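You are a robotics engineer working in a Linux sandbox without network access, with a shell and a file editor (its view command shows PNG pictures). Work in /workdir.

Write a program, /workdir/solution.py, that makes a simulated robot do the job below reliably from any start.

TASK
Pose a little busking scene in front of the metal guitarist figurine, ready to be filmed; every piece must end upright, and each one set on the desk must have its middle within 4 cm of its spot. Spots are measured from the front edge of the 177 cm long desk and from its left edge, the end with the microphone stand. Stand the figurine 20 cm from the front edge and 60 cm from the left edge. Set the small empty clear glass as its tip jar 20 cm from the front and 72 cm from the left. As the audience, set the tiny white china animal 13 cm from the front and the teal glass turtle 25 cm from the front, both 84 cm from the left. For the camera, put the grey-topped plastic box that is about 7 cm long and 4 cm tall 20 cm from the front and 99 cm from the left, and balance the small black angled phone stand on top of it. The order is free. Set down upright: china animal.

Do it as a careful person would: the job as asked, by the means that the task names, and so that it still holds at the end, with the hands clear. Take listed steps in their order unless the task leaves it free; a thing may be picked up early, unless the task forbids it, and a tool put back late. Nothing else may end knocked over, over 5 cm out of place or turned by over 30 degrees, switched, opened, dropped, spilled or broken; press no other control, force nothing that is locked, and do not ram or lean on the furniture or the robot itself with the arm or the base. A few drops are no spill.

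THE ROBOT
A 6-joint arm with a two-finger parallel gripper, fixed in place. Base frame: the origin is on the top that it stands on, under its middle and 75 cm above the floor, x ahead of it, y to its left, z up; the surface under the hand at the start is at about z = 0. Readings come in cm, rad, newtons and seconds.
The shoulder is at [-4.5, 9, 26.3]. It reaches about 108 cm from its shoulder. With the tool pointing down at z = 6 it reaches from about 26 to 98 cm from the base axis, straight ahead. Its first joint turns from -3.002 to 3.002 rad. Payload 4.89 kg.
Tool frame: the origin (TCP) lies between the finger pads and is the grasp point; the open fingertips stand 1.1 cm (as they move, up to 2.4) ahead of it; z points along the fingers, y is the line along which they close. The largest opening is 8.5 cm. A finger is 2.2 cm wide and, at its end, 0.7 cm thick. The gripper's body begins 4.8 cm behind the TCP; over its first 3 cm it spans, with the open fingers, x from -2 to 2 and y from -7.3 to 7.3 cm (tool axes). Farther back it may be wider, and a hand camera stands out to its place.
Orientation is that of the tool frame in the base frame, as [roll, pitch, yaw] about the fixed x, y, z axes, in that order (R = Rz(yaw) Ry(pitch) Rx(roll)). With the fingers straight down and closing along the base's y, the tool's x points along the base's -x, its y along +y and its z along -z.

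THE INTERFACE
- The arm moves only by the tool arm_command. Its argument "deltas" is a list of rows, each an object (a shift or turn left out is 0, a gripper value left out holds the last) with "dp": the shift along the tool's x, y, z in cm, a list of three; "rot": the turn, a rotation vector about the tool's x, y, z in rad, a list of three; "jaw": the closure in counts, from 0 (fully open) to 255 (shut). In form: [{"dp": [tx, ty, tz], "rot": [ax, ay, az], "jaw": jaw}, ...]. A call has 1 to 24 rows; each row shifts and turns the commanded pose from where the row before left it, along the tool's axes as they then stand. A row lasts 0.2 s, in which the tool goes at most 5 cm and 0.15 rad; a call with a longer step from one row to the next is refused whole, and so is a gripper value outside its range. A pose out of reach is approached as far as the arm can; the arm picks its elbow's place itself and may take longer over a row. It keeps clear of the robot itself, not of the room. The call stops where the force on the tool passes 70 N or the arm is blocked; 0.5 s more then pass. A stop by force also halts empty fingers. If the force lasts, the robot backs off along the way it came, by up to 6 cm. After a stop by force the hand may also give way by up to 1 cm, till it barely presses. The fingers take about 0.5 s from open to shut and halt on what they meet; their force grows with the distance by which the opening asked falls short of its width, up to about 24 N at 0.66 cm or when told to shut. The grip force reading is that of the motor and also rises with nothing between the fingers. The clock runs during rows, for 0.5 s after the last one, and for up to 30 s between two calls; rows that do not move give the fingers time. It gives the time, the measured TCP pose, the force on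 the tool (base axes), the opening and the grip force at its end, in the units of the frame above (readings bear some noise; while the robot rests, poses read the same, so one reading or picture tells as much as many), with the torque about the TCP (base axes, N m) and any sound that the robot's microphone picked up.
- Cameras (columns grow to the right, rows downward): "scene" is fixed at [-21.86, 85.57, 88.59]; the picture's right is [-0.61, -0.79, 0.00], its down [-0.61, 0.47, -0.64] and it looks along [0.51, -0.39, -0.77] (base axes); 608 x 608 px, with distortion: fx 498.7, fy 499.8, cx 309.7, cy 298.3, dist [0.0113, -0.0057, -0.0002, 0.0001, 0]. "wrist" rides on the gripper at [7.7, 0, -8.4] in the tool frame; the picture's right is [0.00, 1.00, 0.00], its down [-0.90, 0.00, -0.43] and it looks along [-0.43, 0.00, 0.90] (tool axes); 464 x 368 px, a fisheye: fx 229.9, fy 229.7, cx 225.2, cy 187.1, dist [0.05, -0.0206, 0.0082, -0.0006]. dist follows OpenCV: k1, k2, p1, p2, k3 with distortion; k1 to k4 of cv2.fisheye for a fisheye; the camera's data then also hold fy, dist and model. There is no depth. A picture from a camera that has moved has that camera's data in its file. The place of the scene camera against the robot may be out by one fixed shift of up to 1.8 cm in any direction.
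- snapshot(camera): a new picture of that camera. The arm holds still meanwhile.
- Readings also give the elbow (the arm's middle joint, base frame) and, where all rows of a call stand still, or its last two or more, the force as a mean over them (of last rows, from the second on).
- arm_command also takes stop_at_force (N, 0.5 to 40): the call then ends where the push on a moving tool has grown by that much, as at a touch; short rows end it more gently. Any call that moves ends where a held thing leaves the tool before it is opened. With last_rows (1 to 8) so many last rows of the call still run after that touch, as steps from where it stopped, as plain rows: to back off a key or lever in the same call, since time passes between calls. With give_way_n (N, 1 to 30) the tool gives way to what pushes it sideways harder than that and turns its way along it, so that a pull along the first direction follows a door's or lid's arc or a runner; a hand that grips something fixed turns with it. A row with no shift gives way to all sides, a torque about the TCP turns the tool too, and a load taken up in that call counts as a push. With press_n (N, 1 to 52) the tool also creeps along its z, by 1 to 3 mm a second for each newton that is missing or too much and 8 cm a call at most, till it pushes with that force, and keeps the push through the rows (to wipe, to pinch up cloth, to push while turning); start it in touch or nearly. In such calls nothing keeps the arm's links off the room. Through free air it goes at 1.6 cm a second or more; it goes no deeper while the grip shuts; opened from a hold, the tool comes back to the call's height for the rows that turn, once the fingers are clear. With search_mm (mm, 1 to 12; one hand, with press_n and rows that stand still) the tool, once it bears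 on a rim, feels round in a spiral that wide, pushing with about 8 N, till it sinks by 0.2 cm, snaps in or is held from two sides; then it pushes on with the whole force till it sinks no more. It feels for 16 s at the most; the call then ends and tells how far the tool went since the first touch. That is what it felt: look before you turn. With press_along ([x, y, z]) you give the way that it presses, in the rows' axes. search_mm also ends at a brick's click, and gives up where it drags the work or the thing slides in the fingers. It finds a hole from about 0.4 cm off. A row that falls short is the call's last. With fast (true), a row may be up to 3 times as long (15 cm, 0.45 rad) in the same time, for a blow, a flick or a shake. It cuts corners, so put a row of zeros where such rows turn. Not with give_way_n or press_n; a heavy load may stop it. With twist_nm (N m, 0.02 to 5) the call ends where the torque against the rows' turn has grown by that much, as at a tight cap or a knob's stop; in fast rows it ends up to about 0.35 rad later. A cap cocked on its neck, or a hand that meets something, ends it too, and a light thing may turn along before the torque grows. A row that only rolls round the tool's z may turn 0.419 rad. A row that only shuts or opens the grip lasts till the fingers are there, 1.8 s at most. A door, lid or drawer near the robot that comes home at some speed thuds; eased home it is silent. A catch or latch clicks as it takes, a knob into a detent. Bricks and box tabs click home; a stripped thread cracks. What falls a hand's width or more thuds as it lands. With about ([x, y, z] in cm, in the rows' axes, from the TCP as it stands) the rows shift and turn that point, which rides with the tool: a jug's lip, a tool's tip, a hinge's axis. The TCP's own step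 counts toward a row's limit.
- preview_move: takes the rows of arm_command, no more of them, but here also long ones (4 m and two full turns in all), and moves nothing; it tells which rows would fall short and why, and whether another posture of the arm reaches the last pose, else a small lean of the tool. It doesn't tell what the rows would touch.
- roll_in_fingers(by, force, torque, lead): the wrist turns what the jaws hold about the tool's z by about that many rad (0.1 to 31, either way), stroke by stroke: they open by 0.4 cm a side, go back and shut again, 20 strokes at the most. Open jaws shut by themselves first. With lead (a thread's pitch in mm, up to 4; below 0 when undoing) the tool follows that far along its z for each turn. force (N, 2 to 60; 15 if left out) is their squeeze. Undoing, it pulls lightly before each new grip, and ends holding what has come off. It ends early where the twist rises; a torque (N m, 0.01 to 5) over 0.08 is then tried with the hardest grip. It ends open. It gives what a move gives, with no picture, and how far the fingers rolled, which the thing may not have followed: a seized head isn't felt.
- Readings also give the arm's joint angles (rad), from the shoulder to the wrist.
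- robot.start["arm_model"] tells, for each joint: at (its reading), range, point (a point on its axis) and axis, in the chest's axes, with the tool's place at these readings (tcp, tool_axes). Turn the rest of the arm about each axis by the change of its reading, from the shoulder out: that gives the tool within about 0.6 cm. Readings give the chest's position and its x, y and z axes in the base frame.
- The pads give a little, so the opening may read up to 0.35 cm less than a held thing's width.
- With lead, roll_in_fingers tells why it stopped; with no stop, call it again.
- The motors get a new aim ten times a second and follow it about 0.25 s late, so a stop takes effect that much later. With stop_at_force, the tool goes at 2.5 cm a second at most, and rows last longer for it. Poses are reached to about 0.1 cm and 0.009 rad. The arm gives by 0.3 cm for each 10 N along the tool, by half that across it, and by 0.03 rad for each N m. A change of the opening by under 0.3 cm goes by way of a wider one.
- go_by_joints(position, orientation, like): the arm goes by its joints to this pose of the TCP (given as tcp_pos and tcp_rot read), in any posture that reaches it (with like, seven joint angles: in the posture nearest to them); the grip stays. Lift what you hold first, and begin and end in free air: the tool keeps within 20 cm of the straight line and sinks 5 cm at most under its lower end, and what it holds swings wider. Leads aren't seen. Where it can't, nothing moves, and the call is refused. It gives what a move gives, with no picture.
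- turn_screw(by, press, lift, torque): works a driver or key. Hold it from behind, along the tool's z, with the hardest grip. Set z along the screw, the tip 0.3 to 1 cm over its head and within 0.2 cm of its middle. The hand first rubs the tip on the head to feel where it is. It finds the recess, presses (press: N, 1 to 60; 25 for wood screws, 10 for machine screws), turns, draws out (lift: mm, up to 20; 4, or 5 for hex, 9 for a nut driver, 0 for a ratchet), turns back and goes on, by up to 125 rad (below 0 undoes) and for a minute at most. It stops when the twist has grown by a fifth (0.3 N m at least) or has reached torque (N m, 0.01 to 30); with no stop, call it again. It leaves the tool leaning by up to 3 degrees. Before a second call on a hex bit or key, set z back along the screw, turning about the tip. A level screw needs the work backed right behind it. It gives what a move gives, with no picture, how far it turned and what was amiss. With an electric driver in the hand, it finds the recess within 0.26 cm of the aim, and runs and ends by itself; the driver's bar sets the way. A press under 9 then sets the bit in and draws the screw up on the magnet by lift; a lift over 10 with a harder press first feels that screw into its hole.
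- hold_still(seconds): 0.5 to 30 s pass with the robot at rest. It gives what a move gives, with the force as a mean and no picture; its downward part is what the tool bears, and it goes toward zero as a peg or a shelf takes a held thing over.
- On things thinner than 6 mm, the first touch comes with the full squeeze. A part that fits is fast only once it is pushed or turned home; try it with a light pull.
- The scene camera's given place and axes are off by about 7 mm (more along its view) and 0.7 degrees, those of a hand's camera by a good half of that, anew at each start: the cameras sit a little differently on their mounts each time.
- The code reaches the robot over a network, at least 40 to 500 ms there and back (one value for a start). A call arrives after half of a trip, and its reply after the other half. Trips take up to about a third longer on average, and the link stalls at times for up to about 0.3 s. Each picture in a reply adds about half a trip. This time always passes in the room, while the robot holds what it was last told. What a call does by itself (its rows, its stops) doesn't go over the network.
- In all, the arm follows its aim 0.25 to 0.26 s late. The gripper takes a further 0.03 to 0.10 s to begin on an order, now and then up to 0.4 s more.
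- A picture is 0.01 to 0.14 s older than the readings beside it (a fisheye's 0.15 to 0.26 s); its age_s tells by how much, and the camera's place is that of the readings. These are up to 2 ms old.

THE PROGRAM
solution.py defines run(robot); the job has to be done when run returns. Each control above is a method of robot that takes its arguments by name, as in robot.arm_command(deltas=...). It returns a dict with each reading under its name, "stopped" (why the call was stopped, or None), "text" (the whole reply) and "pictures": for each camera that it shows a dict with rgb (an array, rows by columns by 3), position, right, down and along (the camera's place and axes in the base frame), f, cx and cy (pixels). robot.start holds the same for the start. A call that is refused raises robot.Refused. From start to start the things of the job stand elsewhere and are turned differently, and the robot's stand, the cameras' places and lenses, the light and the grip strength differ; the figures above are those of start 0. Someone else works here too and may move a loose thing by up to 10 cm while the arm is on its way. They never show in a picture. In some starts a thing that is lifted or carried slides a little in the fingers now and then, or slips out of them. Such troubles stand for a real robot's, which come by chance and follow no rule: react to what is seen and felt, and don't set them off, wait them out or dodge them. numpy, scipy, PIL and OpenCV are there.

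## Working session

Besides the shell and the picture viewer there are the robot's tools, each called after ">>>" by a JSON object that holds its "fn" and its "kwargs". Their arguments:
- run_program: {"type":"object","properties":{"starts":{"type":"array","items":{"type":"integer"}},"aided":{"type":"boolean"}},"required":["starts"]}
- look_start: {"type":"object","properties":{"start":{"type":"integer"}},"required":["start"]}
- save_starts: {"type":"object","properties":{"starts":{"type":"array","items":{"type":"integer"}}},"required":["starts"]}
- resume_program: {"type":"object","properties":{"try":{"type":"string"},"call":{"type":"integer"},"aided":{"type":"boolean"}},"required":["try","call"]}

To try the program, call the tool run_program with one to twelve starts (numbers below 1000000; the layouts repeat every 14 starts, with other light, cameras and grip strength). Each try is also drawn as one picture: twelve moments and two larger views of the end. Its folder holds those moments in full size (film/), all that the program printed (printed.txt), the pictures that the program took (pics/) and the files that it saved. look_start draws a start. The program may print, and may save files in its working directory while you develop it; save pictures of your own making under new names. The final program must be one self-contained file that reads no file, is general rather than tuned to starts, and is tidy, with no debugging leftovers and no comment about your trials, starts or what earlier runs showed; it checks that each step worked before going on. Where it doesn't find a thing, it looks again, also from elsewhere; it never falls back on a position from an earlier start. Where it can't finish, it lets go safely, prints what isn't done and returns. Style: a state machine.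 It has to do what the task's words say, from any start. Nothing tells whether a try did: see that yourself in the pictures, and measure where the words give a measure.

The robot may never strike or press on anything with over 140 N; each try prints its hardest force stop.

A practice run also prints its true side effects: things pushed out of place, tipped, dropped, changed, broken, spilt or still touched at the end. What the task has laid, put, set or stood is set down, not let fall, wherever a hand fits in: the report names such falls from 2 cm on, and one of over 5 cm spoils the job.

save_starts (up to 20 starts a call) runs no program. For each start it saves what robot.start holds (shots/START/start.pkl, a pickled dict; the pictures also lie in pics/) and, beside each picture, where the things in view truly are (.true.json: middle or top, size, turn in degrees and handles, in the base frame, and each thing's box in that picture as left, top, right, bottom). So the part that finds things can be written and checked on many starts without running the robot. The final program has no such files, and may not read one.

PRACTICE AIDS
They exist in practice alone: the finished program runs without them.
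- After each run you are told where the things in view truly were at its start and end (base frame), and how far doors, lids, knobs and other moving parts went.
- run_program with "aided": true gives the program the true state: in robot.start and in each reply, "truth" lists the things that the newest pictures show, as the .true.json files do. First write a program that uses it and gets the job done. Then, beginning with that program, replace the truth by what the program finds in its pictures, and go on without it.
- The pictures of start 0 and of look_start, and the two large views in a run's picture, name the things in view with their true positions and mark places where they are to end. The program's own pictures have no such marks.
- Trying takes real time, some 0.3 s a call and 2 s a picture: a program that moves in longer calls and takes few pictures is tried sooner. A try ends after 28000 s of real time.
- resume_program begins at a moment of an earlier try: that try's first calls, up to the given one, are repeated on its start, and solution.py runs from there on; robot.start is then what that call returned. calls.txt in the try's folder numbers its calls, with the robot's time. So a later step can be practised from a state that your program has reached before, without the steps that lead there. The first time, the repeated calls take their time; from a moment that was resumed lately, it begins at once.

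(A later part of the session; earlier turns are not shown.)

View /workdir/pics/a.png

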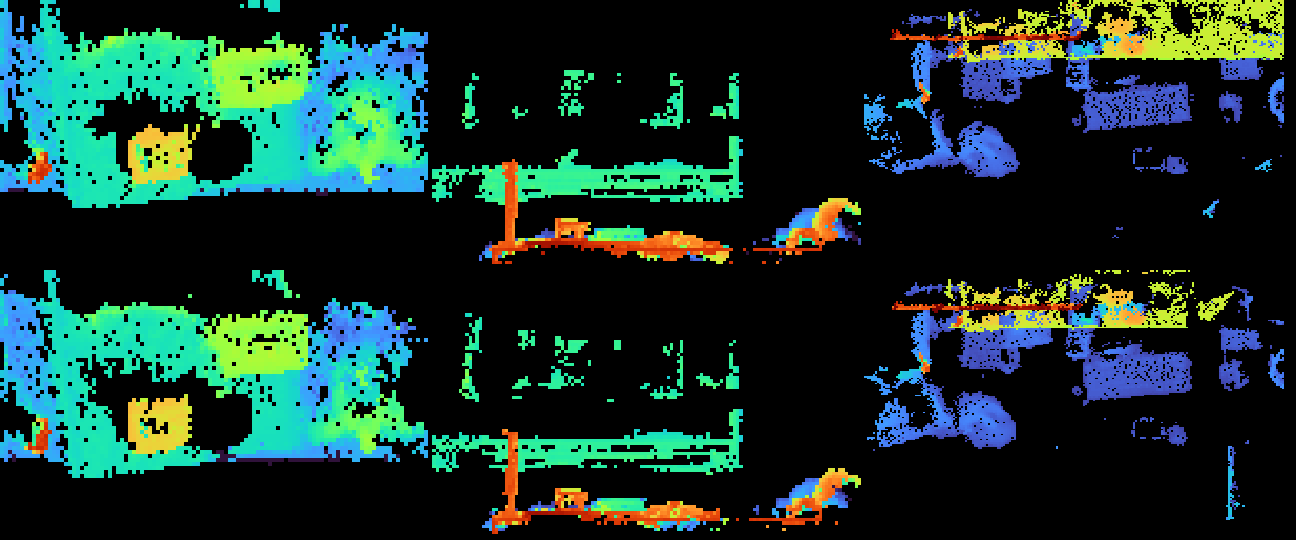

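```bash
cd /workdir && ls -la . src dev runs && wc -l src/*.py
```

```text
.:
total 104
drwxr-xr-x  9 agent agent  4096 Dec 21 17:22 .
drwxr-xr-x 22 root  root   4096 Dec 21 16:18 ..
drwxr-xr-x  2 agent agent  4096 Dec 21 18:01 __pycache__
-rwxr-xr-x  1 agent agent   206 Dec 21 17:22 build.sh
drwxr-xr-x  2 agent agent  4096 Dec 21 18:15 dev
drwxr-xr-x  2 agent agent  4096 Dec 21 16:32 pics
drwxr-xr-x 19 agent agent  4096 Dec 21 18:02 runs
drwxr-xr-x 16 agent agent  4096 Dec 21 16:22 shots
-rw-r--r--  1 agent agent 52952 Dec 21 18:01 solution.py
drwxr-xr-x  2 agent agent  4096 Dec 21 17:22 src
drwxr-xr-x  3 agent agent  4096 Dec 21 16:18 start0
-rw-r--r--  1 agent agent  1182 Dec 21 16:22 tr.py

dev:
total 120
drwxr-xr-x 2 agent agent  4096 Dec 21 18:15 .
drwxr-xr-x 9 agent agent  4096 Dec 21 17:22 ..
-rw-r--r-- 1 agent agent  1040 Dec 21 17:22 aid.py
-rw-r--r-- 1 agent agent  2526 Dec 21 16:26 base.py
-rw-r--r-- 1 agent agent  2531 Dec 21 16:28 cam.py
-rw-r--r-- 1 agent agent  1013 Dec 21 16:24 ex1.py
-rw-r--r-- 1 agent agent  1072 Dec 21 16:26 ex2.py
-rw-r--r-- 1 agent agent  1324 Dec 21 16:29 ex3.py
-rw-r--r-- 1 agent agent  1374 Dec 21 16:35 ex4.py
-rw-r--r-- 1 agent agent  2175 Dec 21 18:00 lib.py
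-rw-r--r-- 1 agent agent  4387 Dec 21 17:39 log.py
-rw-r--r-- 1 agent agent   641 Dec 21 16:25 mont.py
-rw-r--r-- 1 agent agent 10715 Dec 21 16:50 proto.py
-rw-r--r-- 1 agent agent   539 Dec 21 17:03 s1.py
-rw-r--r-- 1 agent agent  1315 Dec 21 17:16 s2.py
-rw-r--r-- 1 agent agent   403 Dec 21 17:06 s3.py
-rw-r--r-- 1 agent agent  1080 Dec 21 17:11 s4.py
-rw-r--r-- 1 agent agent   608 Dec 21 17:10 s5.py
-rw-r--r-- 1 agent agent  1128 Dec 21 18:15 s6.py
-rw-r--r-- 1 agent agent   310 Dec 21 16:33 t1.py
-rw-r--r-- 1 agent agent  1095 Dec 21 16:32 t2.py
-rw-r--r-- 1 agent agent   408 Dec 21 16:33 t3.py
-rw-r--r-- 1 agent agent  2019 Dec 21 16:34 t4.py
-rw-r--r-- 1 agent agent  1232 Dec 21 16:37 t5.py
-rw-r--r-- 1 agent agent   744 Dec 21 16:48 t6.py
-rw-r--r-- 1 agent agent  1402 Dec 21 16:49 t7.py
-rw-r--r-- 1 agent agent   573 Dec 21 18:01 x1.py

runs:
total 76
drwxr-xr-x 19 agent agent 4096 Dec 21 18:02 .
drwxr-xr-x  9 agent agent 4096 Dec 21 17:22 ..
drwxr-xr-x  3 agent agent 4096 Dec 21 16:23 002_start6
drwxr-xr-x  4 agent agent 4096 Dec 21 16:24 003_start0
drwxr-xr-x  4 agent agent 4096 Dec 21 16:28 004_start0
drwxr-xr-x  4 agent agent 4096 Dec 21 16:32 005_start0
drwxr-xr-x  4 agent agent 4096 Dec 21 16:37 006_start0
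drwxr-xr-x  4 agent agent 4096 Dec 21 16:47 007_start0
drwxr-xr-x  4 agent agent 4096 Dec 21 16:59 008_start1
drwxr-xr-x  4 agent agent 4096 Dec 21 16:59 008_start2
drwxr-xr-x  4 agent agent 4096 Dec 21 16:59 008_start6
drwxr-xr-x  4 agent agent 4096 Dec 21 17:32 009_start0
drwxr-xr-x  4 agent agent 4096 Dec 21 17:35 010_start0
drwxr-xr-x  4 agent agent 4096 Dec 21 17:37 011_start0
drwxr-xr-x  4 agent agent 4096 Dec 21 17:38 012_start0
drwxr-xr-x  4 agent agent 4096 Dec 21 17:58 013_start0
drwxr-xr-x  4 agent agent 4096 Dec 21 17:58 013_start2
drwxr-xr-x  4 agent agent 4096 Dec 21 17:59 013_start9
drwxr-xr-x  4 agent agent 4096 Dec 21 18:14 014_start2

src:
total 84
drwxr-xr-x 2 agent agent  4096 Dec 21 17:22 .
drwxr-xr-x 9 agent agent  4096 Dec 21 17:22 ..
-rw-r--r-- 1 agent agent   805 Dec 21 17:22 00_head.py
-rw-r--r-- 1 agent agent  2040 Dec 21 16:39 10_geometry.py
-rw-r--r-- 1 agent agent  9036 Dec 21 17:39 20_arm.py
-rw-r--r-- 1 agent agent  4775 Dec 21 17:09 30_camera.py
-rw-r--r-- 1 agent agent  3528 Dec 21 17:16 40_stereo.py
-rw-r--r-- 1 agent agent  1840 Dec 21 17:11 45_desk.py
-rw-r--r-- 1 agent agent  5631 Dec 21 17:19 50_things.py
-rw-r--r-- 1 agent agent  7206 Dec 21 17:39 70_plan.py
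-rw-r--r-- 1 agent agent  4387 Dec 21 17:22 80_scene.py
-rw-r--r-- 1 agent agent 13131 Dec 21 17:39 90_job.py
   18 src/00_head.py
   69 src/10_geometry.py
  172 src/20_arm.py
   88 src/30_camera.py
   57 src/40_stereo.py
   31 src/45_desk.py
  123 src/50_things.py
  134 src/70_plan.py
   88 src/80_scene.py
  303 src/90_job.py
 1083 total
```

```bash
cd /workdir && cat src/00_head.py src/10_geometry.py src/20_arm.py src/30_camera.py
```

```text
from dataclasses import dataclass
from enum import Enum, auto
from functools import cached_property, lru_cache
from itertools import combinations, product

import cv2
import numpy as np
from scipy import ndimage
from scipy.optimize import least_squares, minimize
from scipy.spatial import ConvexHull, cKDTree
from scipy.spatial.transform import Rotation, Slerp

CAMERA_PLACE = np.array([7.7, 0.0, -8.4])       # in the tool frame
BEST_SIGHT = np.array([-0.15, 0.0, 0.989])      # the part of the picture above the fingers, in the tool frame
OPEN_AIR = np.array([85.0, 25.0, 40.0])         # well above the scene that is to be built
STANDOFF = 8.0                                  # the hand's last straight run toward a thing
LIFT = 1.6                                      # things are carried this low

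# ---------------------------------------------------------------- geometry

X, Y, Z = np.eye(3)


def unit(v):
    v = np.asarray(v, float)
    return v / np.linalg.norm(v, axis=-1, keepdims=True)


def dot(a, b):
    return np.sum(a * b, axis=-1)


def shift(v):
    """Poses are 4x4 matrices; this one only shifts."""
    v = np.asarray(v, float)
    pose = np.tile(np.eye(4), v.shape[:-1] + (1, 1))
    pose[..., :3, 3] = v
    return pose


def turn(axis, degrees):
    vec = np.radians(np.asarray(degrees, float))[..., None] * np.asarray(axis, float)
    pose = np.tile(np.eye(4), vec.shape[:-1] + (1, 1))
    pose[..., :3, :3] = Rotation.from_rotvec(vec.reshape(-1, 3)).as_matrix().reshape(vec.shape[:-1] + (3, 3))
    return pose


def place(pose):
    return pose[..., :3, 3]


def apply(pose, points):
    """Points (n, 3) moved by one pose or by each of many."""
    return np.asarray(points, float) @ np.swapaxes(pose[..., :3, :3], -1, -2) + place(pose)[..., None, :]


def heading_of(v):
    return np.degrees(np.arctan2(v[..., 1], v[..., 0]))


def toward(heading):
    return turn(Z, heading)[..., :3, 0]


def tool_pose(position, heading, lean=0.0):
    """Fingers down, their tips leant toward the heading; the camera is on the side away from the heading."""
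    return shift(position) @ turn(Z, heading) @ turn(Y, 180.0 - np.asarray(lean, float))


def spread(a, b, step):
    """Evenly spaced points from a to b, at most a step apart."""
    a, b = np.asarray(a, float), np.asarray(b, float)
    return np.linspace(a, b, int(np.ceil(np.linalg.norm(b - a) / step)) + 1)


def lattice(*axes):
    return np.stack(np.meshgrid(*axes, indexing="ij"), -1).reshape(-1, len(axes)).astype(float)


def thinned(points, cell):
    """One mean point for each occupied cell."""
    if len(points) == 0:
        return points
    _, index, count = np.unique(np.floor(points / cell), axis=0, return_inverse=True, return_counts=True)
    return np.stack([np.bincount(index.ravel(), column) for column in points.T], 1) / count[:, None]


# ---------------------------------------------------------------- the arm

FULL_OPENING = 8.5
LINK_RADIUS = 6.0


class Trouble(Exception):
    """A step did not work out; the state machine decides what follows."""


def tip_ahead(opening):
    """How far the fingertips stand ahead of the TCP: the fingers swing on 5.7 cm links."""
    return np.sqrt(5.7 ** 2 - (opening / 2 - 0.55) ** 2) - 3.24


@lru_cache(maxsize=None)
def hand_balls(opening):
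    """The hand as balls (x, y, z, radius) in the tool frame."""
    half, tip, shut = opening / 2, tip_ahead(opening), 1 - opening / FULL_OPENING
    bend = (6.3 - shut, -8.6 + 2 * shut)
    side = [(x, half + y, tip, 0.0) for x in (-1.1, 1.1) for y in (0.0, 0.7)]
    for start, end, across, radius in (
            ((half + 0.5, tip - 0.5), (half + 0.5, tip - 3.7), (-0.6, 0.0, 0.6), 0.5),
            ((half + 0.9, tip - 4.4), (half + 2.1, tip - 4.9), (-0.5, 0.5), 0.95),
            ((half + 2.1, tip - 4.9), bend, (-0.5, 0.5), 0.95),
            (bend, (3.2, -10.0), (0.0,), 1.2),
            ((half + 0.5, tip - 4.6), (1.3, -8.3), (-1.3, 1.3), 0.7)):
        side += [(x, y, z, radius) for y, z in spread(start, end, 1.6 * radius) for x in across]
    side += [(0, 1.2, -6.3, 1.5), (0, 2.2, -8.8, 1.9), (-4.3, 1.0, -9.7, 1.3), (-4.3, 1.0, -11.7, 1.3)]
    side += [(2.8 * np.cos(a), 2.8 * np.sin(a), -11.2, 1.0) for a in np.radians([18, 54, 90, 126, 162])]
    middle = [(0, 0, z, 3.95) for z in (-13, -15.5, -18, -20.5)] + [(8.0, 0, -10.2, 2.0), (5.2, 0, -11.7, 1.0)]
    return np.vstack([side, np.array(side) * [1, -1, 1, 1], middle])


class Arm:
    """Moves the tool. Poses are given in the work frame, which becomes the desk's once that is known."""

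    def __init__(self, robot):
        self.robot = robot
        self.reading = robot.start
        self.frame = np.eye(4)
        self.aim = self.pose
        model = robot.start["arm_model"]
        point, axis = np.array(model["point"]), np.array(model["axis"])
        self.pivot = np.array(robot.start["chest position"]) + point[0]
        self.upper = np.linalg.norm(np.cross(point[3] - point[1], axis[1]))
        self.fore = np.linalg.norm(np.cross(point[4] - point[3], axis[1]))
        self.side = (point[5] - point[0]) @ axis[1]
        self.wrist = (point[5] - point[6]) @ axis[5]
        self.hand = (np.array(model["tcp"]) - point[5]) @ axis[6]
        self.limits = np.delete(np.array(model["range"]), 2, axis=0)

    def adopt_frame(self, frame):
        """Work from now on in a frame that is given in the present one."""
        self.frame = self.frame @ frame
        self.aim = np.linalg.inv(frame) @ self.aim

    @property
    def pose(self):
        pose = shift(self.reading["tcp_pos"])
        pose[:3, :3] = Rotation.from_euler("xyz", self.reading["tcp_rot"]).as_matrix()
        return np.linalg.inv(self.frame) @ pose

    @property
    def base(self):
        return apply(np.linalg.inv(self.frame), [self.pivot * [1, 1, 0]])[0]

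    @property
    def opening(self):
        return self.reading["opening"]

    def posture(self, poses):
        """Joint angles, whether they are allowed, and points along the wrist and forearm, with the elbow up."""
        poses = self.frame @ poses
        x, z = poses[..., :3, 0], poses[..., :3, 2]
        centre = place(poses) - self.hand * z - self.pivot
        radius = np.hypot(centre[..., 0], centre[..., 1])
        swing = np.arctan2(centre[..., 1], centre[..., 0]) - np.arcsin(np.minimum(self.side / radius, 1))
        out = toward(np.degrees(swing))
        left = np.cross(Z, out)
        link = unit(np.cross(z, left))
        knuckle = centre - self.wrist * link
        ahead, up = dot(knuckle, out), knuckle[..., 2]
        cosine = (ahead ** 2 + up ** 2 - self.upper ** 2 - self.fore ** 2) / (2 * self.upper * self.fore)
        bend = np.arccos(np.clip(cosine, -1, 1))
        lift = np.arctan2(ahead, up) - np.arctan2(self.fore * np.sin(bend), self.upper + self.fore * np.cos(bend))
        angles = np.stack([swing, lift, bend, lift + bend + np.arctan2(link[..., 2], dot(link, out)),
                           np.arccos(np.clip(dot(z, left), -1, 1)),
                           np.arctan2(dot(np.cross(x, link), z), -dot(link, x))], -1)
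        allowed = np.all((angles > self.limits[:, 0] + 0.08) & (angles < self.limits[:, 1] - 0.08), -1)
        allowed &= (lift > -0.27) & (bend > 0.3) & (bend < 2.75) & (np.sin(angles[..., 4]) > 0.3) & (radius > 24)
        elbow = self.upper * (np.sin(lift)[..., None] * out + np.cos(lift)[..., None] * Z)
        inner = knuckle - self.side * left
        joints = np.stack([centre, knuckle, (knuckle + inner) / 2, inner, 0.8 * inner + 0.2 * elbow,
                           0.6 * inner + 0.4 * elbow], -2) + self.pivot
        return angles, allowed, apply(np.linalg.inv(self.frame), joints.reshape(-1, 3)).reshape(joints.shape)

    def can_follow(self, poses):
        angles, allowed, _ = self.posture(poses)
        return bool(np.all(allowed[1:]) and np.all(np.abs(np.diff(angles, axis=0)) < 1.0))

    def line(self, start, end, step=1.0):
        """Poses along a straight line. The tool turns about the vertical whichever way its last joint allows."""
        x, y, z, w = Rotation.from_matrix(end[:3, :3] @ start[:3, :3].T).as_quat(canonical=True)
        short = np.degrees(2 * np.arctan2(z, w))
        rest = Rotation.from_matrix((turn(Z, -short) @ end)[:3, :3] @ start[:3, :3].T).as_rotvec(degrees=True)
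        way = place(end) - place(start)
        for spin in (short, short - np.copysign(360, short)):
            length = max(np.linalg.norm(way), (abs(spin) + np.linalg.norm(rest)) / 2.0, 1e-6)
            part = np.linspace(0, 1, int(np.ceil(length / step)) + 1)
            poses = turn(Z, spin * part) @ turn(rest, part) @ start
            poses[:, :3, 3] = place(start) + part[:, None] * way
            if self.can_follow(poses):
                return poses
        return None

    def send(self, rows, **options):
        """Runs rows of steps and returns whether they were cut short."""
        for first in range(0, len(rows), 24):
            try:
                self.reading = self.robot.arm_command(deltas=rows[first:first + 24], **options)
            except self.robot.Refused as refusal:
                self.aim = self.pose
                raise Trouble(f"a move was refused: {refusal}")
            if self.reading["stopped"] or any(key.startswith("out of reach") for key in self.reading):
                self.aim = self.pose
                return True
        return False

    def rows_through(self, poses):
        steps = np.linalg.inv(np.concatenate([self.aim[None], poses[:-1]])) @ poses
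        return [{"dp": place(step).tolist(), "rot": Rotation.from_matrix(step[:3, :3]).as_rotvec().tolist()}
                for step in steps]

    def approves(self, legs):
        """Whether the robot itself finds that it can follow these legs without meeting its own body."""
        poses, corners = np.concatenate(legs), np.cumsum([len(leg) for leg in legs]) - 1
        between = np.linspace(0, len(poses) - 1, max(25 - len(corners), 2)).astype(int)[1:]
        try:
            answer = self.robot.preview_move(deltas=self.rows_through(poses[np.union1d(corners, between)])[:24])
        except self.robot.Refused:
            return False
        return "would fall short" not in answer

    def follow(self, poses, speed, **options):
        """Follows closely spaced poses at up to `speed` cm a row, starting and ending gently."""
        steps = np.linalg.inv(poses[:-1]) @ poses[1:]
        turned = Rotation.from_matrix(steps[:, :3, :3]).magnitude()
        run = np.r_[0, np.cumsum(np.maximum(np.linalg.norm(place(steps), axis=1), turned * 32) + 1e-9)]
        ramp = np.minimum(speed, 0.5 * 1.7 ** np.arange(400.0).clip(0, 10))
        count = next(n for n in range(1, 400) if np.minimum(ramp[:n], ramp[:n][::-1]).sum() >= run[-1] or n == 399)
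        marks = np.cumsum(np.minimum(ramp[:count], ramp[:count][::-1]))
        marks = np.minimum(marks * run[-1] / marks[-1], run[-1])
        stops = shift(np.stack([np.interp(marks, run, column) for column in place(poses).T], 1))
        stops[:, :3, :3] = Slerp(run, Rotation.from_matrix(poses[:, :3, :3]))(marks).as_matrix()
        rows, self.aim = self.rows_through(stops), poses[-1]
        return self.send(rows + [{}, {}], **options)

    def slide(self, way, speed, **options):
        """Shifts the tool without turning it."""
        return self.follow(np.stack([self.aim, shift(way) @ self.aim]), speed, **options)

    def hold_still(self, seconds):
        self.reading = self.robot.hold_still(seconds=seconds)

    def set_opening(self, opening, step=FULL_OPENING):
        """Moves the fingers, by about `step` a row."""
        widths = np.linspace(self.opening, opening, max(int(abs(opening - self.opening) / step), 1) + 1)[1:]
        self.send([{"jaw": float(np.interp(width, [0, 2.53, 5.2, FULL_OPENING], [255, 180, 100, 0]))}
                   for width in widths])


# ---------------------------------------------------------------- the wrist camera


def tones_of(rgb):
    """Brightness, redness and blueness as logarithms, so that light and shade leave the last two alone."""
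    red, green, blue = np.moveaxis(np.log(np.float32(rgb) + 12), -1, 0)
    return np.stack([(red + 2 * green + blue) / 4, red - green, blue - green], -1)


class View:
    """One picture of the wrist camera. Its pose has the picture's right, down and along as its axes."""

    def __init__(self, picture, tool, opening):
        self.rgb = np.ascontiguousarray(picture["rgb"], np.uint8)
        self.tones = tones_of(self.rgb)
        self.focal = np.array([picture["f"], picture["fy"]])
        self.centre = np.array([picture["cx"], picture["cy"]])
        self.bending = np.r_[np.array(picture["dist"])[::-1], 1.0]
        self.reported = shift(picture["position"])
        axes = np.array([picture["right"], picture["down"], picture["along"]]).T
        self.reported[:3, :3] = Rotation.from_matrix(axes).as_matrix()
        self.pose = self.reported
        self.usable = self.unblocked(tool, opening)

    def project(self, points):
        local = (points - place(self.pose)) @ self.pose[:3, :3]
        aside = np.hypot(local[..., 0], local[..., 1]) + 1e-9
        angle = np.minimum(np.arctan2(aside, local[..., 2]), 1.5)
        scale = angle * np.polyval(self.bending, angle * angle) / aside
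        return local[..., :2] * scale[..., None] * self.focal + self.centre

    def rays(self, pixels):
        flat = (pixels - self.centre) / self.focal
        angle = radius = np.hypot(flat[..., :1], flat[..., 1:]) + 1e-9
        for _ in range(8):
            angle = radius / np.polyval(self.bending, angle * angle)
        return np.concatenate([flat / radius * np.sin(angle), np.cos(angle)], -1) @ self.pose[:3, :3].T

    def unblocked(self, tool, opening):
        """1 where the picture shows the room, 0 where it shows the hand or the rim of the lens."""
        mask = np.zeros(self.rgb.shape[:2], np.uint8)
        cv2.circle(mask, self.centre.astype(int).tolist(), int(1.1 * self.focal[0]), 1, -1)
        balls = hand_balls(round(min(max(opening, 0.0), FULL_OPENING), 1))
        balls = balls[balls[:, 2] > -10]
        centres = apply(tool, balls[:, :3])
        sizes = (balls[:, 3] + 0.3) / np.linalg.norm(centres - place(self.pose), axis=1) * self.focal[0] + 4
        for pixel, size in zip(self.project(centres), sizes):
            cv2.circle(mask, pixel.astype(int).tolist(), int(size), 0, -1)
        lower = mask[len(mask) // 2:]
        lower[:] = np.minimum.accumulate(lower, axis=0)
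        lower[-len(lower) // 3:] = 0
        return mask

    def sample(self, image, points):
        """The image where the points, given in rows and columns, appear; and whether they appear."""
        pixels = self.project(points).astype(np.float32)
        return (cv2.remap(image, pixels, None, cv2.INTER_LINEAR, borderMode=cv2.BORDER_REPLICATE),
                cv2.remap(self.usable, pixels, None, cv2.INTER_NEAREST) > 0)


def mount_error(views):
    """How the camera sits on its mount: the one correction that makes rays to the same features meet."""
    finder, matcher, features, matches = cv2.SIFT_create(1200, contrastThreshold=0.02), cv2.BFMatcher(), [], []
    for view in views:
        keys, marks = finder.detectAndCompute(cv2.cvtColor(view.rgb, cv2.COLOR_RGB2GRAY), view.usable)
        if len(keys) > 10:
            rays = view.rays(np.array([key.pt for key in keys]) - 0.25) @ view.pose[:3, :3]
            features.append((view.reported, rays, marks))
    for (i, (pose_a, rays_a, marks_a)), (j, (pose_b, rays_b, marks_b)) in combinations(enumerate(features), 2):
        if 4 < np.linalg.norm(place(pose_a) - place(pose_b)) < 50:
            matches += [(i, j, *rays_a[best.queryIdx], *rays_b[best.trainIdx])
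                        for best, second in matcher.knnMatch(marks_a, marks_b, k=2)
                        if best.distance < 0.75 * second.distance]
    poses, matches = np.array([feature[0] for feature in features]), np.array(matches).reshape(-1, 8)

    def correction(x):
        return shift(x[:3]) @ turn(x[3:], 1.0)

    def misses(x):
        a, b = (poses @ correction(x))[matches[:, :2].T.astype(int)]
        ray_a, ray_b = dot(a[:, :3, :3], matches[:, None, 2:5]), dot(b[:, :3, :3], matches[:, None, 5:])
        across_a, across_b = np.cross(ray_a, place(a) - place(b)), np.cross(ray_b, place(a) - place(b))
        return views[0].focal[0] * dot(across_a, ray_b) / np.sqrt(dot(across_a, across_a) + dot(across_b, across_b))

    matches = matches[np.abs(misses(np.zeros(6))) < 8]
    return correction(least_squares(lambda x: np.r_[misses(x), x], np.zeros(6), loss="cauchy", f_scale=0.4).x)
```

```bash
cd /workdir && cat src/40_stereo.py src/45_desk.py src/50_things.py
```

```text
# ---------------------------------------------------------------- surfaces by stereo


class StereoPair:
    """Distances from two views, both redrawn so that each row is a plane through the two cameras."""

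    PER_RADIAN, COLUMNS, ROWS = 240.0, 540, 420

    def __init__(self, first, second, nearest):
        way = place(second.pose) - place(first.pose)
        base, ahead = np.linalg.norm(way), sum(view.pose[:3, :3] @ [0, -0.2, 1] for view in (first, second))
        down = unit(np.cross(ahead, way))
        self.eye, self.axes = place(first.pose), np.array([unit(way), down, np.cross(unit(way), down)]).T
        reach = 16 * int(self.PER_RADIAN * base / nearest / 16 + 1)
        along, around = np.meshgrid((np.arange(-reach, self.COLUMNS) - self.COLUMNS / 2) / self.PER_RADIAN,
                                    (np.arange(self.ROWS) - self.ROWS / 2) / self.PER_RADIAN)
        rays = np.dstack([np.sin(along), np.cos(along) * np.sin(around), np.cos(along) * np.cos(around)]) @ self.axes.T
        (left, seen_left), (right, seen_right) = [view.sample(view.rgb, place(view.pose) + rays)
                                                  for view in (first, second)]
        matcher = cv2.StereoSGBM_create(0, reach, 3, P1=200, P2=1600, disp12MaxDiff=1, uniquenessRatio=12,
                                        speckleWindowSize=40, speckleRange=1, mode=cv2.STEREO_SGBM_MODE_HH4)
        offset = matcher.compute(left, right) / 16.0
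        partner = (np.arange(offset.shape[1]) - offset).astype(int).clip(0, offset.shape[1] - 1)
        good = (offset > 8) & seen_left & np.take_along_axis(seen_right, partner, 1)
        parallax = np.maximum(offset, 1) / self.PER_RADIAN
        distance = np.where(good, base * np.cos(along - parallax) / np.sin(parallax), np.nan)
        self.distance = distance[:, reach:].astype(np.float32)
        self.points = (self.eye + rays * distance[..., None])[distance < 4 * nearest].astype(np.float32)

    def gaps(self, points):
        """How far behind each point this pair sees a surface; nan where it sees none."""
        x, y, z = ((points - self.eye) @ self.axes).T
        column = np.rint(np.arctan2(x, np.hypot(y, z)) * self.PER_RADIAN + self.COLUMNS / 2).astype(int)
        row = np.rint(np.arctan2(y, z) * self.PER_RADIAN + self.ROWS / 2).astype(int)
        inside = (column >= 0) & (column < self.COLUMNS) & (row >= 0) & (row < self.ROWS)
        return np.where(inside, self.distance[row * inside, column * inside] - np.sqrt(x * x + y * y + z * z), np.nan)


def scanned_surfaces(views, nearest, cell, wanted):
    """The wanted points of surfaces on which several pairs of the views agree."""
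    pairs = [StereoPair(a, b, nearest) for a, b in combinations(views, 2)
             if 0.35 < np.linalg.norm(place(a.pose) - place(b.pose)) / nearest < 1.3
             and a.pose[:3, 2] @ b.pose[:3, 2] > 0.5]
    points = np.vstack([np.empty((0, 3))] + [thinned(pair.points[wanted(pair.points)], cell) for pair in pairs])
    points = thinned(points, cell)
    for _ in range(3):
        agree, through, pull = np.zeros(len(points)), np.zeros(len(points)), np.zeros_like(points)
        for pair in pairs:
            gaps = pair.gaps(points)
            near = np.abs(gaps) < 2 * cell
            pull[near] += gaps[near, None] * unit(points[near] - pair.eye)
            agree += near
            through += gaps > 2 * cell
        points = (points + pull / np.maximum(agree, 1)[:, None])[(agree >= 3) & (agree > through)]
    return thinned(points, cell)


# ---------------------------------------------------------------- the desk's edges


def desk_picture(views, low, high, cell):
    """Points of the desk's plane, their tones as most views see them, and whether any view does."""
    xs, ys = np.arange(low[0], high[0], cell), np.arange(low[1], high[1], cell)
    ground = lattice(xs, ys, [0]).reshape(len(xs), len(ys), 3)
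    tones, seen = map(np.array, zip(*[view.sample(view.tones, ground) for view in views]))
    seen &= [np.linalg.norm(ground - place(view.pose), axis=-1) < 2.2 * place(view.pose)[2] for view in views]
    layers = np.ma.masked_array(tones, np.repeat(~seen[..., None], 3, -1))
    return ground, np.ma.median(layers, axis=0).filled(0), seen.any(0)


def longest_edge(views, low, high, headings, origin, reach, cell=0.4):
    """The longest straight step in colour within reach of an origin: its outward normal, distance and length."""
    ground, tones, seen = desk_picture(views, low, high, cell)
    slopes = np.stack(np.gradient(cv2.GaussianBlur(tones[..., 1:], None, 0.7 / cell), cell, axis=(0, 1)), -1)
    steep = np.linalg.norm(slopes, axis=(2, 3))
    edgy = ndimage.minimum_filter(seen, int(3 / cell)) & (steep > 0.01)
    votes, points = slopes[edgy] / (steep[edgy, None, None] + 0.05), ground[edgy] - origin
    best, count = (X, 0.0, 0.0), int(reach[1] / cell * 2)
    for normal in toward(headings):
        bins = np.rint(points @ normal / cell * 2).astype(int)
        near = (bins >= reach[0] / cell * 2) & (bins < count)
        sums = np.array([np.bincount(bins[near], vote, count) for vote in (votes[near] @ normal[:2]).T], float)
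        lengths = np.linalg.norm(ndimage.gaussian_filter1d(sums, 2.0), axis=0) * 2 * cell
        if lengths.max() > best[2]:
            best = (normal, np.argmax(lengths) * cell / 2, lengths.max())
    return best


# ---------------------------------------------------------------- the things


def egg(centre, radii, lowest=-90):
    """Points on an ellipsoid, from the given latitude up."""
    angles = np.radians(lattice(np.arange(0, 360, 10), np.arange(lowest, 91, 10)))
    ring = np.cos(angles[:, 1])
    sphere = np.c_[ring * np.cos(angles[:, 0]), ring * np.sin(angles[:, 0]), np.sin(angles[:, 1])]
    return sphere * radii + centre


def block(low, high):
    points = lattice(*[spread([a], [b], 0.5)[:, 0] for a, b in zip(low, high)])
    return points[np.any(np.isclose(points, low) | np.isclose(points, high), axis=1)]


def swept(shape, start, end):
    return np.vstack([shape + point for point in spread(start, end, 0.5)])


def rod(start, end, radius):
    return swept(radius * np.vstack([np.eye(3), -np.eye(3)]), start, end)


def hoop(radius, z):
    return radius * toward(np.arange(0, 360, 12)) + z * Z


@dataclass(eq=False)
class Thing:
    """A thing of the job. Its frame has z up when it stands, with the origin in the face that it stands on."""
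    name: str
    spot: tuple                 # cm from the desk's left and front edge
    parts: list                 # convex point sets
    pinches: list               # points that go between the pads
    closings: tuple             # headings along which the fingers may close
    width: float                # between the pads
    opening: float              # on the way in
    depths: tuple               # how far the fingertips may pass the pinch
    squeeze: float = 1.0        # by how much the fingers are asked to close further than the width
    middle: tuple = (0, 0, 0)
    pose: np.ndarray = None     # None while it is not known where the thing is
    last_place: np.ndarray = None
    tries: int = 0
    studied: bool = False

    @cached_property
    def points(self):
        return thinned(np.vstack(self.parts), 0.4)

    @cached_property
    def height(self):
        return max(part[:, 2].max() for part in self.parts)

    @cached_property
    def grasps(self):
        """Tool poses in the thing's frame, and for each the cost of how little of the pads it uses."""
        pinch, closing, flip, lean, depth, aside = lattice(
            range(len(self.pinches)), self.closings, (90, 270), range(-60, 61, 5 if self.tight else 15),
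            self.depths, (-0.5, -0.25, 0, 0.25, 0.5) if self.width < 2 else (0,)).T
        along = shift(np.c_[aside, 0 * aside, depth - tip_ahead(self.width)])
        poses = tool_pose(np.array(self.pinches, float)[pinch.astype(int)], closing + flip, lean) @ along
        return poses, 0.3 * pinch + 3 * (max(self.depths) - depth) + 3 * aside ** 2

    @property
    def tight(self):
        return self.opening - self.width < 1.6

    @property
    def upright(self):
        return self.pose is not None and self.pose[2, 2] > 0.95

    @property
    def surface(self):
        return apply(self.pose, self.points)

    @property
    def support(self):
        """The height of what it rests on."""
        return apply(self.pose, np.vstack(self.parts))[:, 2].min()

    @property
    def centre(self):
        return apply(self.pose, [np.add(self.middle, self.height / 2 * Z)])[0]


def things_of_the_job():
    any_way = range(0, 180, 15)
    figurine = Thing(
        "guitarist figurine", (60, 20), middle=(0.7, -0.3, 0),
        parts=[block((-3.25, -2.25, 0), (3.25, 2.25, 0.3)), egg((0.2, -0.2, 15.8), 1.05),
               egg((0.2, -0.2, 16.8), (1.45, 1.45, 0.9), 0), rod((0.5, 0, 14.8), (1.5, 0, 8.7), 0.45),
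               rod((1.5, 0, 8.7), (1.5, 0, 0.5), 0.4), rod((1.5, 0, 8.7), (-1.3, -0.4, 0.5), 0.4),
               rod((0.5, 0, 13.5), (-1.9, -0.3, 12.3), 0.35), rod((-1.9, -0.3, 12.3), (-2.3, -0.8, 9.5), 0.35),
               rod((0.5, 0, 13.5), (4.8, -0.6, 12.3), 0.35), rod((-1.0, -0.8, 8.0), (6.3, -1.5, 14.3), 0.35),
               rod((-4.2, -0.2, 7.0), (0.5, -0.9, 9.2), 0.4), rod((-1.25, -0.8, 3.8), (0.5, -0.9, 9.2), 0.4)],
        pinches=[(0.2, -0.2, 16.8)], closings=any_way, width=2.8, opening=5.5, depths=(2.3,))
    glass = Thing(
        "glass", (72, 20), parts=[np.vstack([hoop(1.8 + z / 6, z) for z in np.linspace(0, 3.6, 8)])],
        pinches=[(0, 0, 3.2)], closings=any_way, width=4.75, opening=7.0, depths=(1.5, 2.2))
    box = Thing(
        "box", (99, 20), parts=[block((-3.3, -2.4, 0), (3.3, 2.4, 4.1))],
        pinches=[(0, 0, 2.6)], closings=(90,), width=4.8, opening=7.0, depths=(1.0, 1.6))
    stand = Thing(
        "phone stand", (99, 20),
        parts=[block((-2.3, -2, 0), (2.3, 2, 0.3)), block((1.9, -2, 0), (2.3, 2, 1.6)),
               swept(block((-0.2, -2, 0), (0.2, 2, 0)), (0.5, 0, 0.3), (-1.75, 0, 6.5))],
        pinches=[(-0.8, 0, 3.8)], closings=(90,), width=4.0, opening=6.2, depths=(1.2, 1.9))
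    turtle = Thing(
        "turtle", (84, 25), middle=(0.6, 0, 0),
        parts=[egg((0, 0, 0.6), (4.9, 3.55, 4.6), 0), egg((6, 0, 2.4), (1.3, 0.9, 0.9))]
        + [egg((x, y, 0.6), (0.8, 0.8, 0.6)) for x in (-3.7, 3.5) for y in (-3.2, 3.2)],
        pinches=[(x, 0, 0.9) for x in (0, 0.4, 0.8)], closings=(90,), width=7.05, opening=FULL_OPENING,
        depths=(0.0, 0.15, 0.3, 0.45, 0.6), squeeze=2.4)
    animal = Thing(
        "china animal", (84, 13),
        parts=[egg((-0.6, -0.05, 2.05), 0.68), egg((-0.35, 0.1, 0.9), (0.75, 0.75, 0.9)),
               egg((-1, -0.4, 0.38), 0.38), egg((0.55, -0.4, 0.45), 0.45), egg((1.1, 0.1, 0.55), 0.3)],
        pinches=[(-0.52, 0, 1.9)], closings=range(0, 180, 6), width=1.45, opening=2.5, depths=(0.5, 0.75, 1.0),
        squeeze=0.4)
    return [figurine, glass, box, stand, turtle, animal]
```

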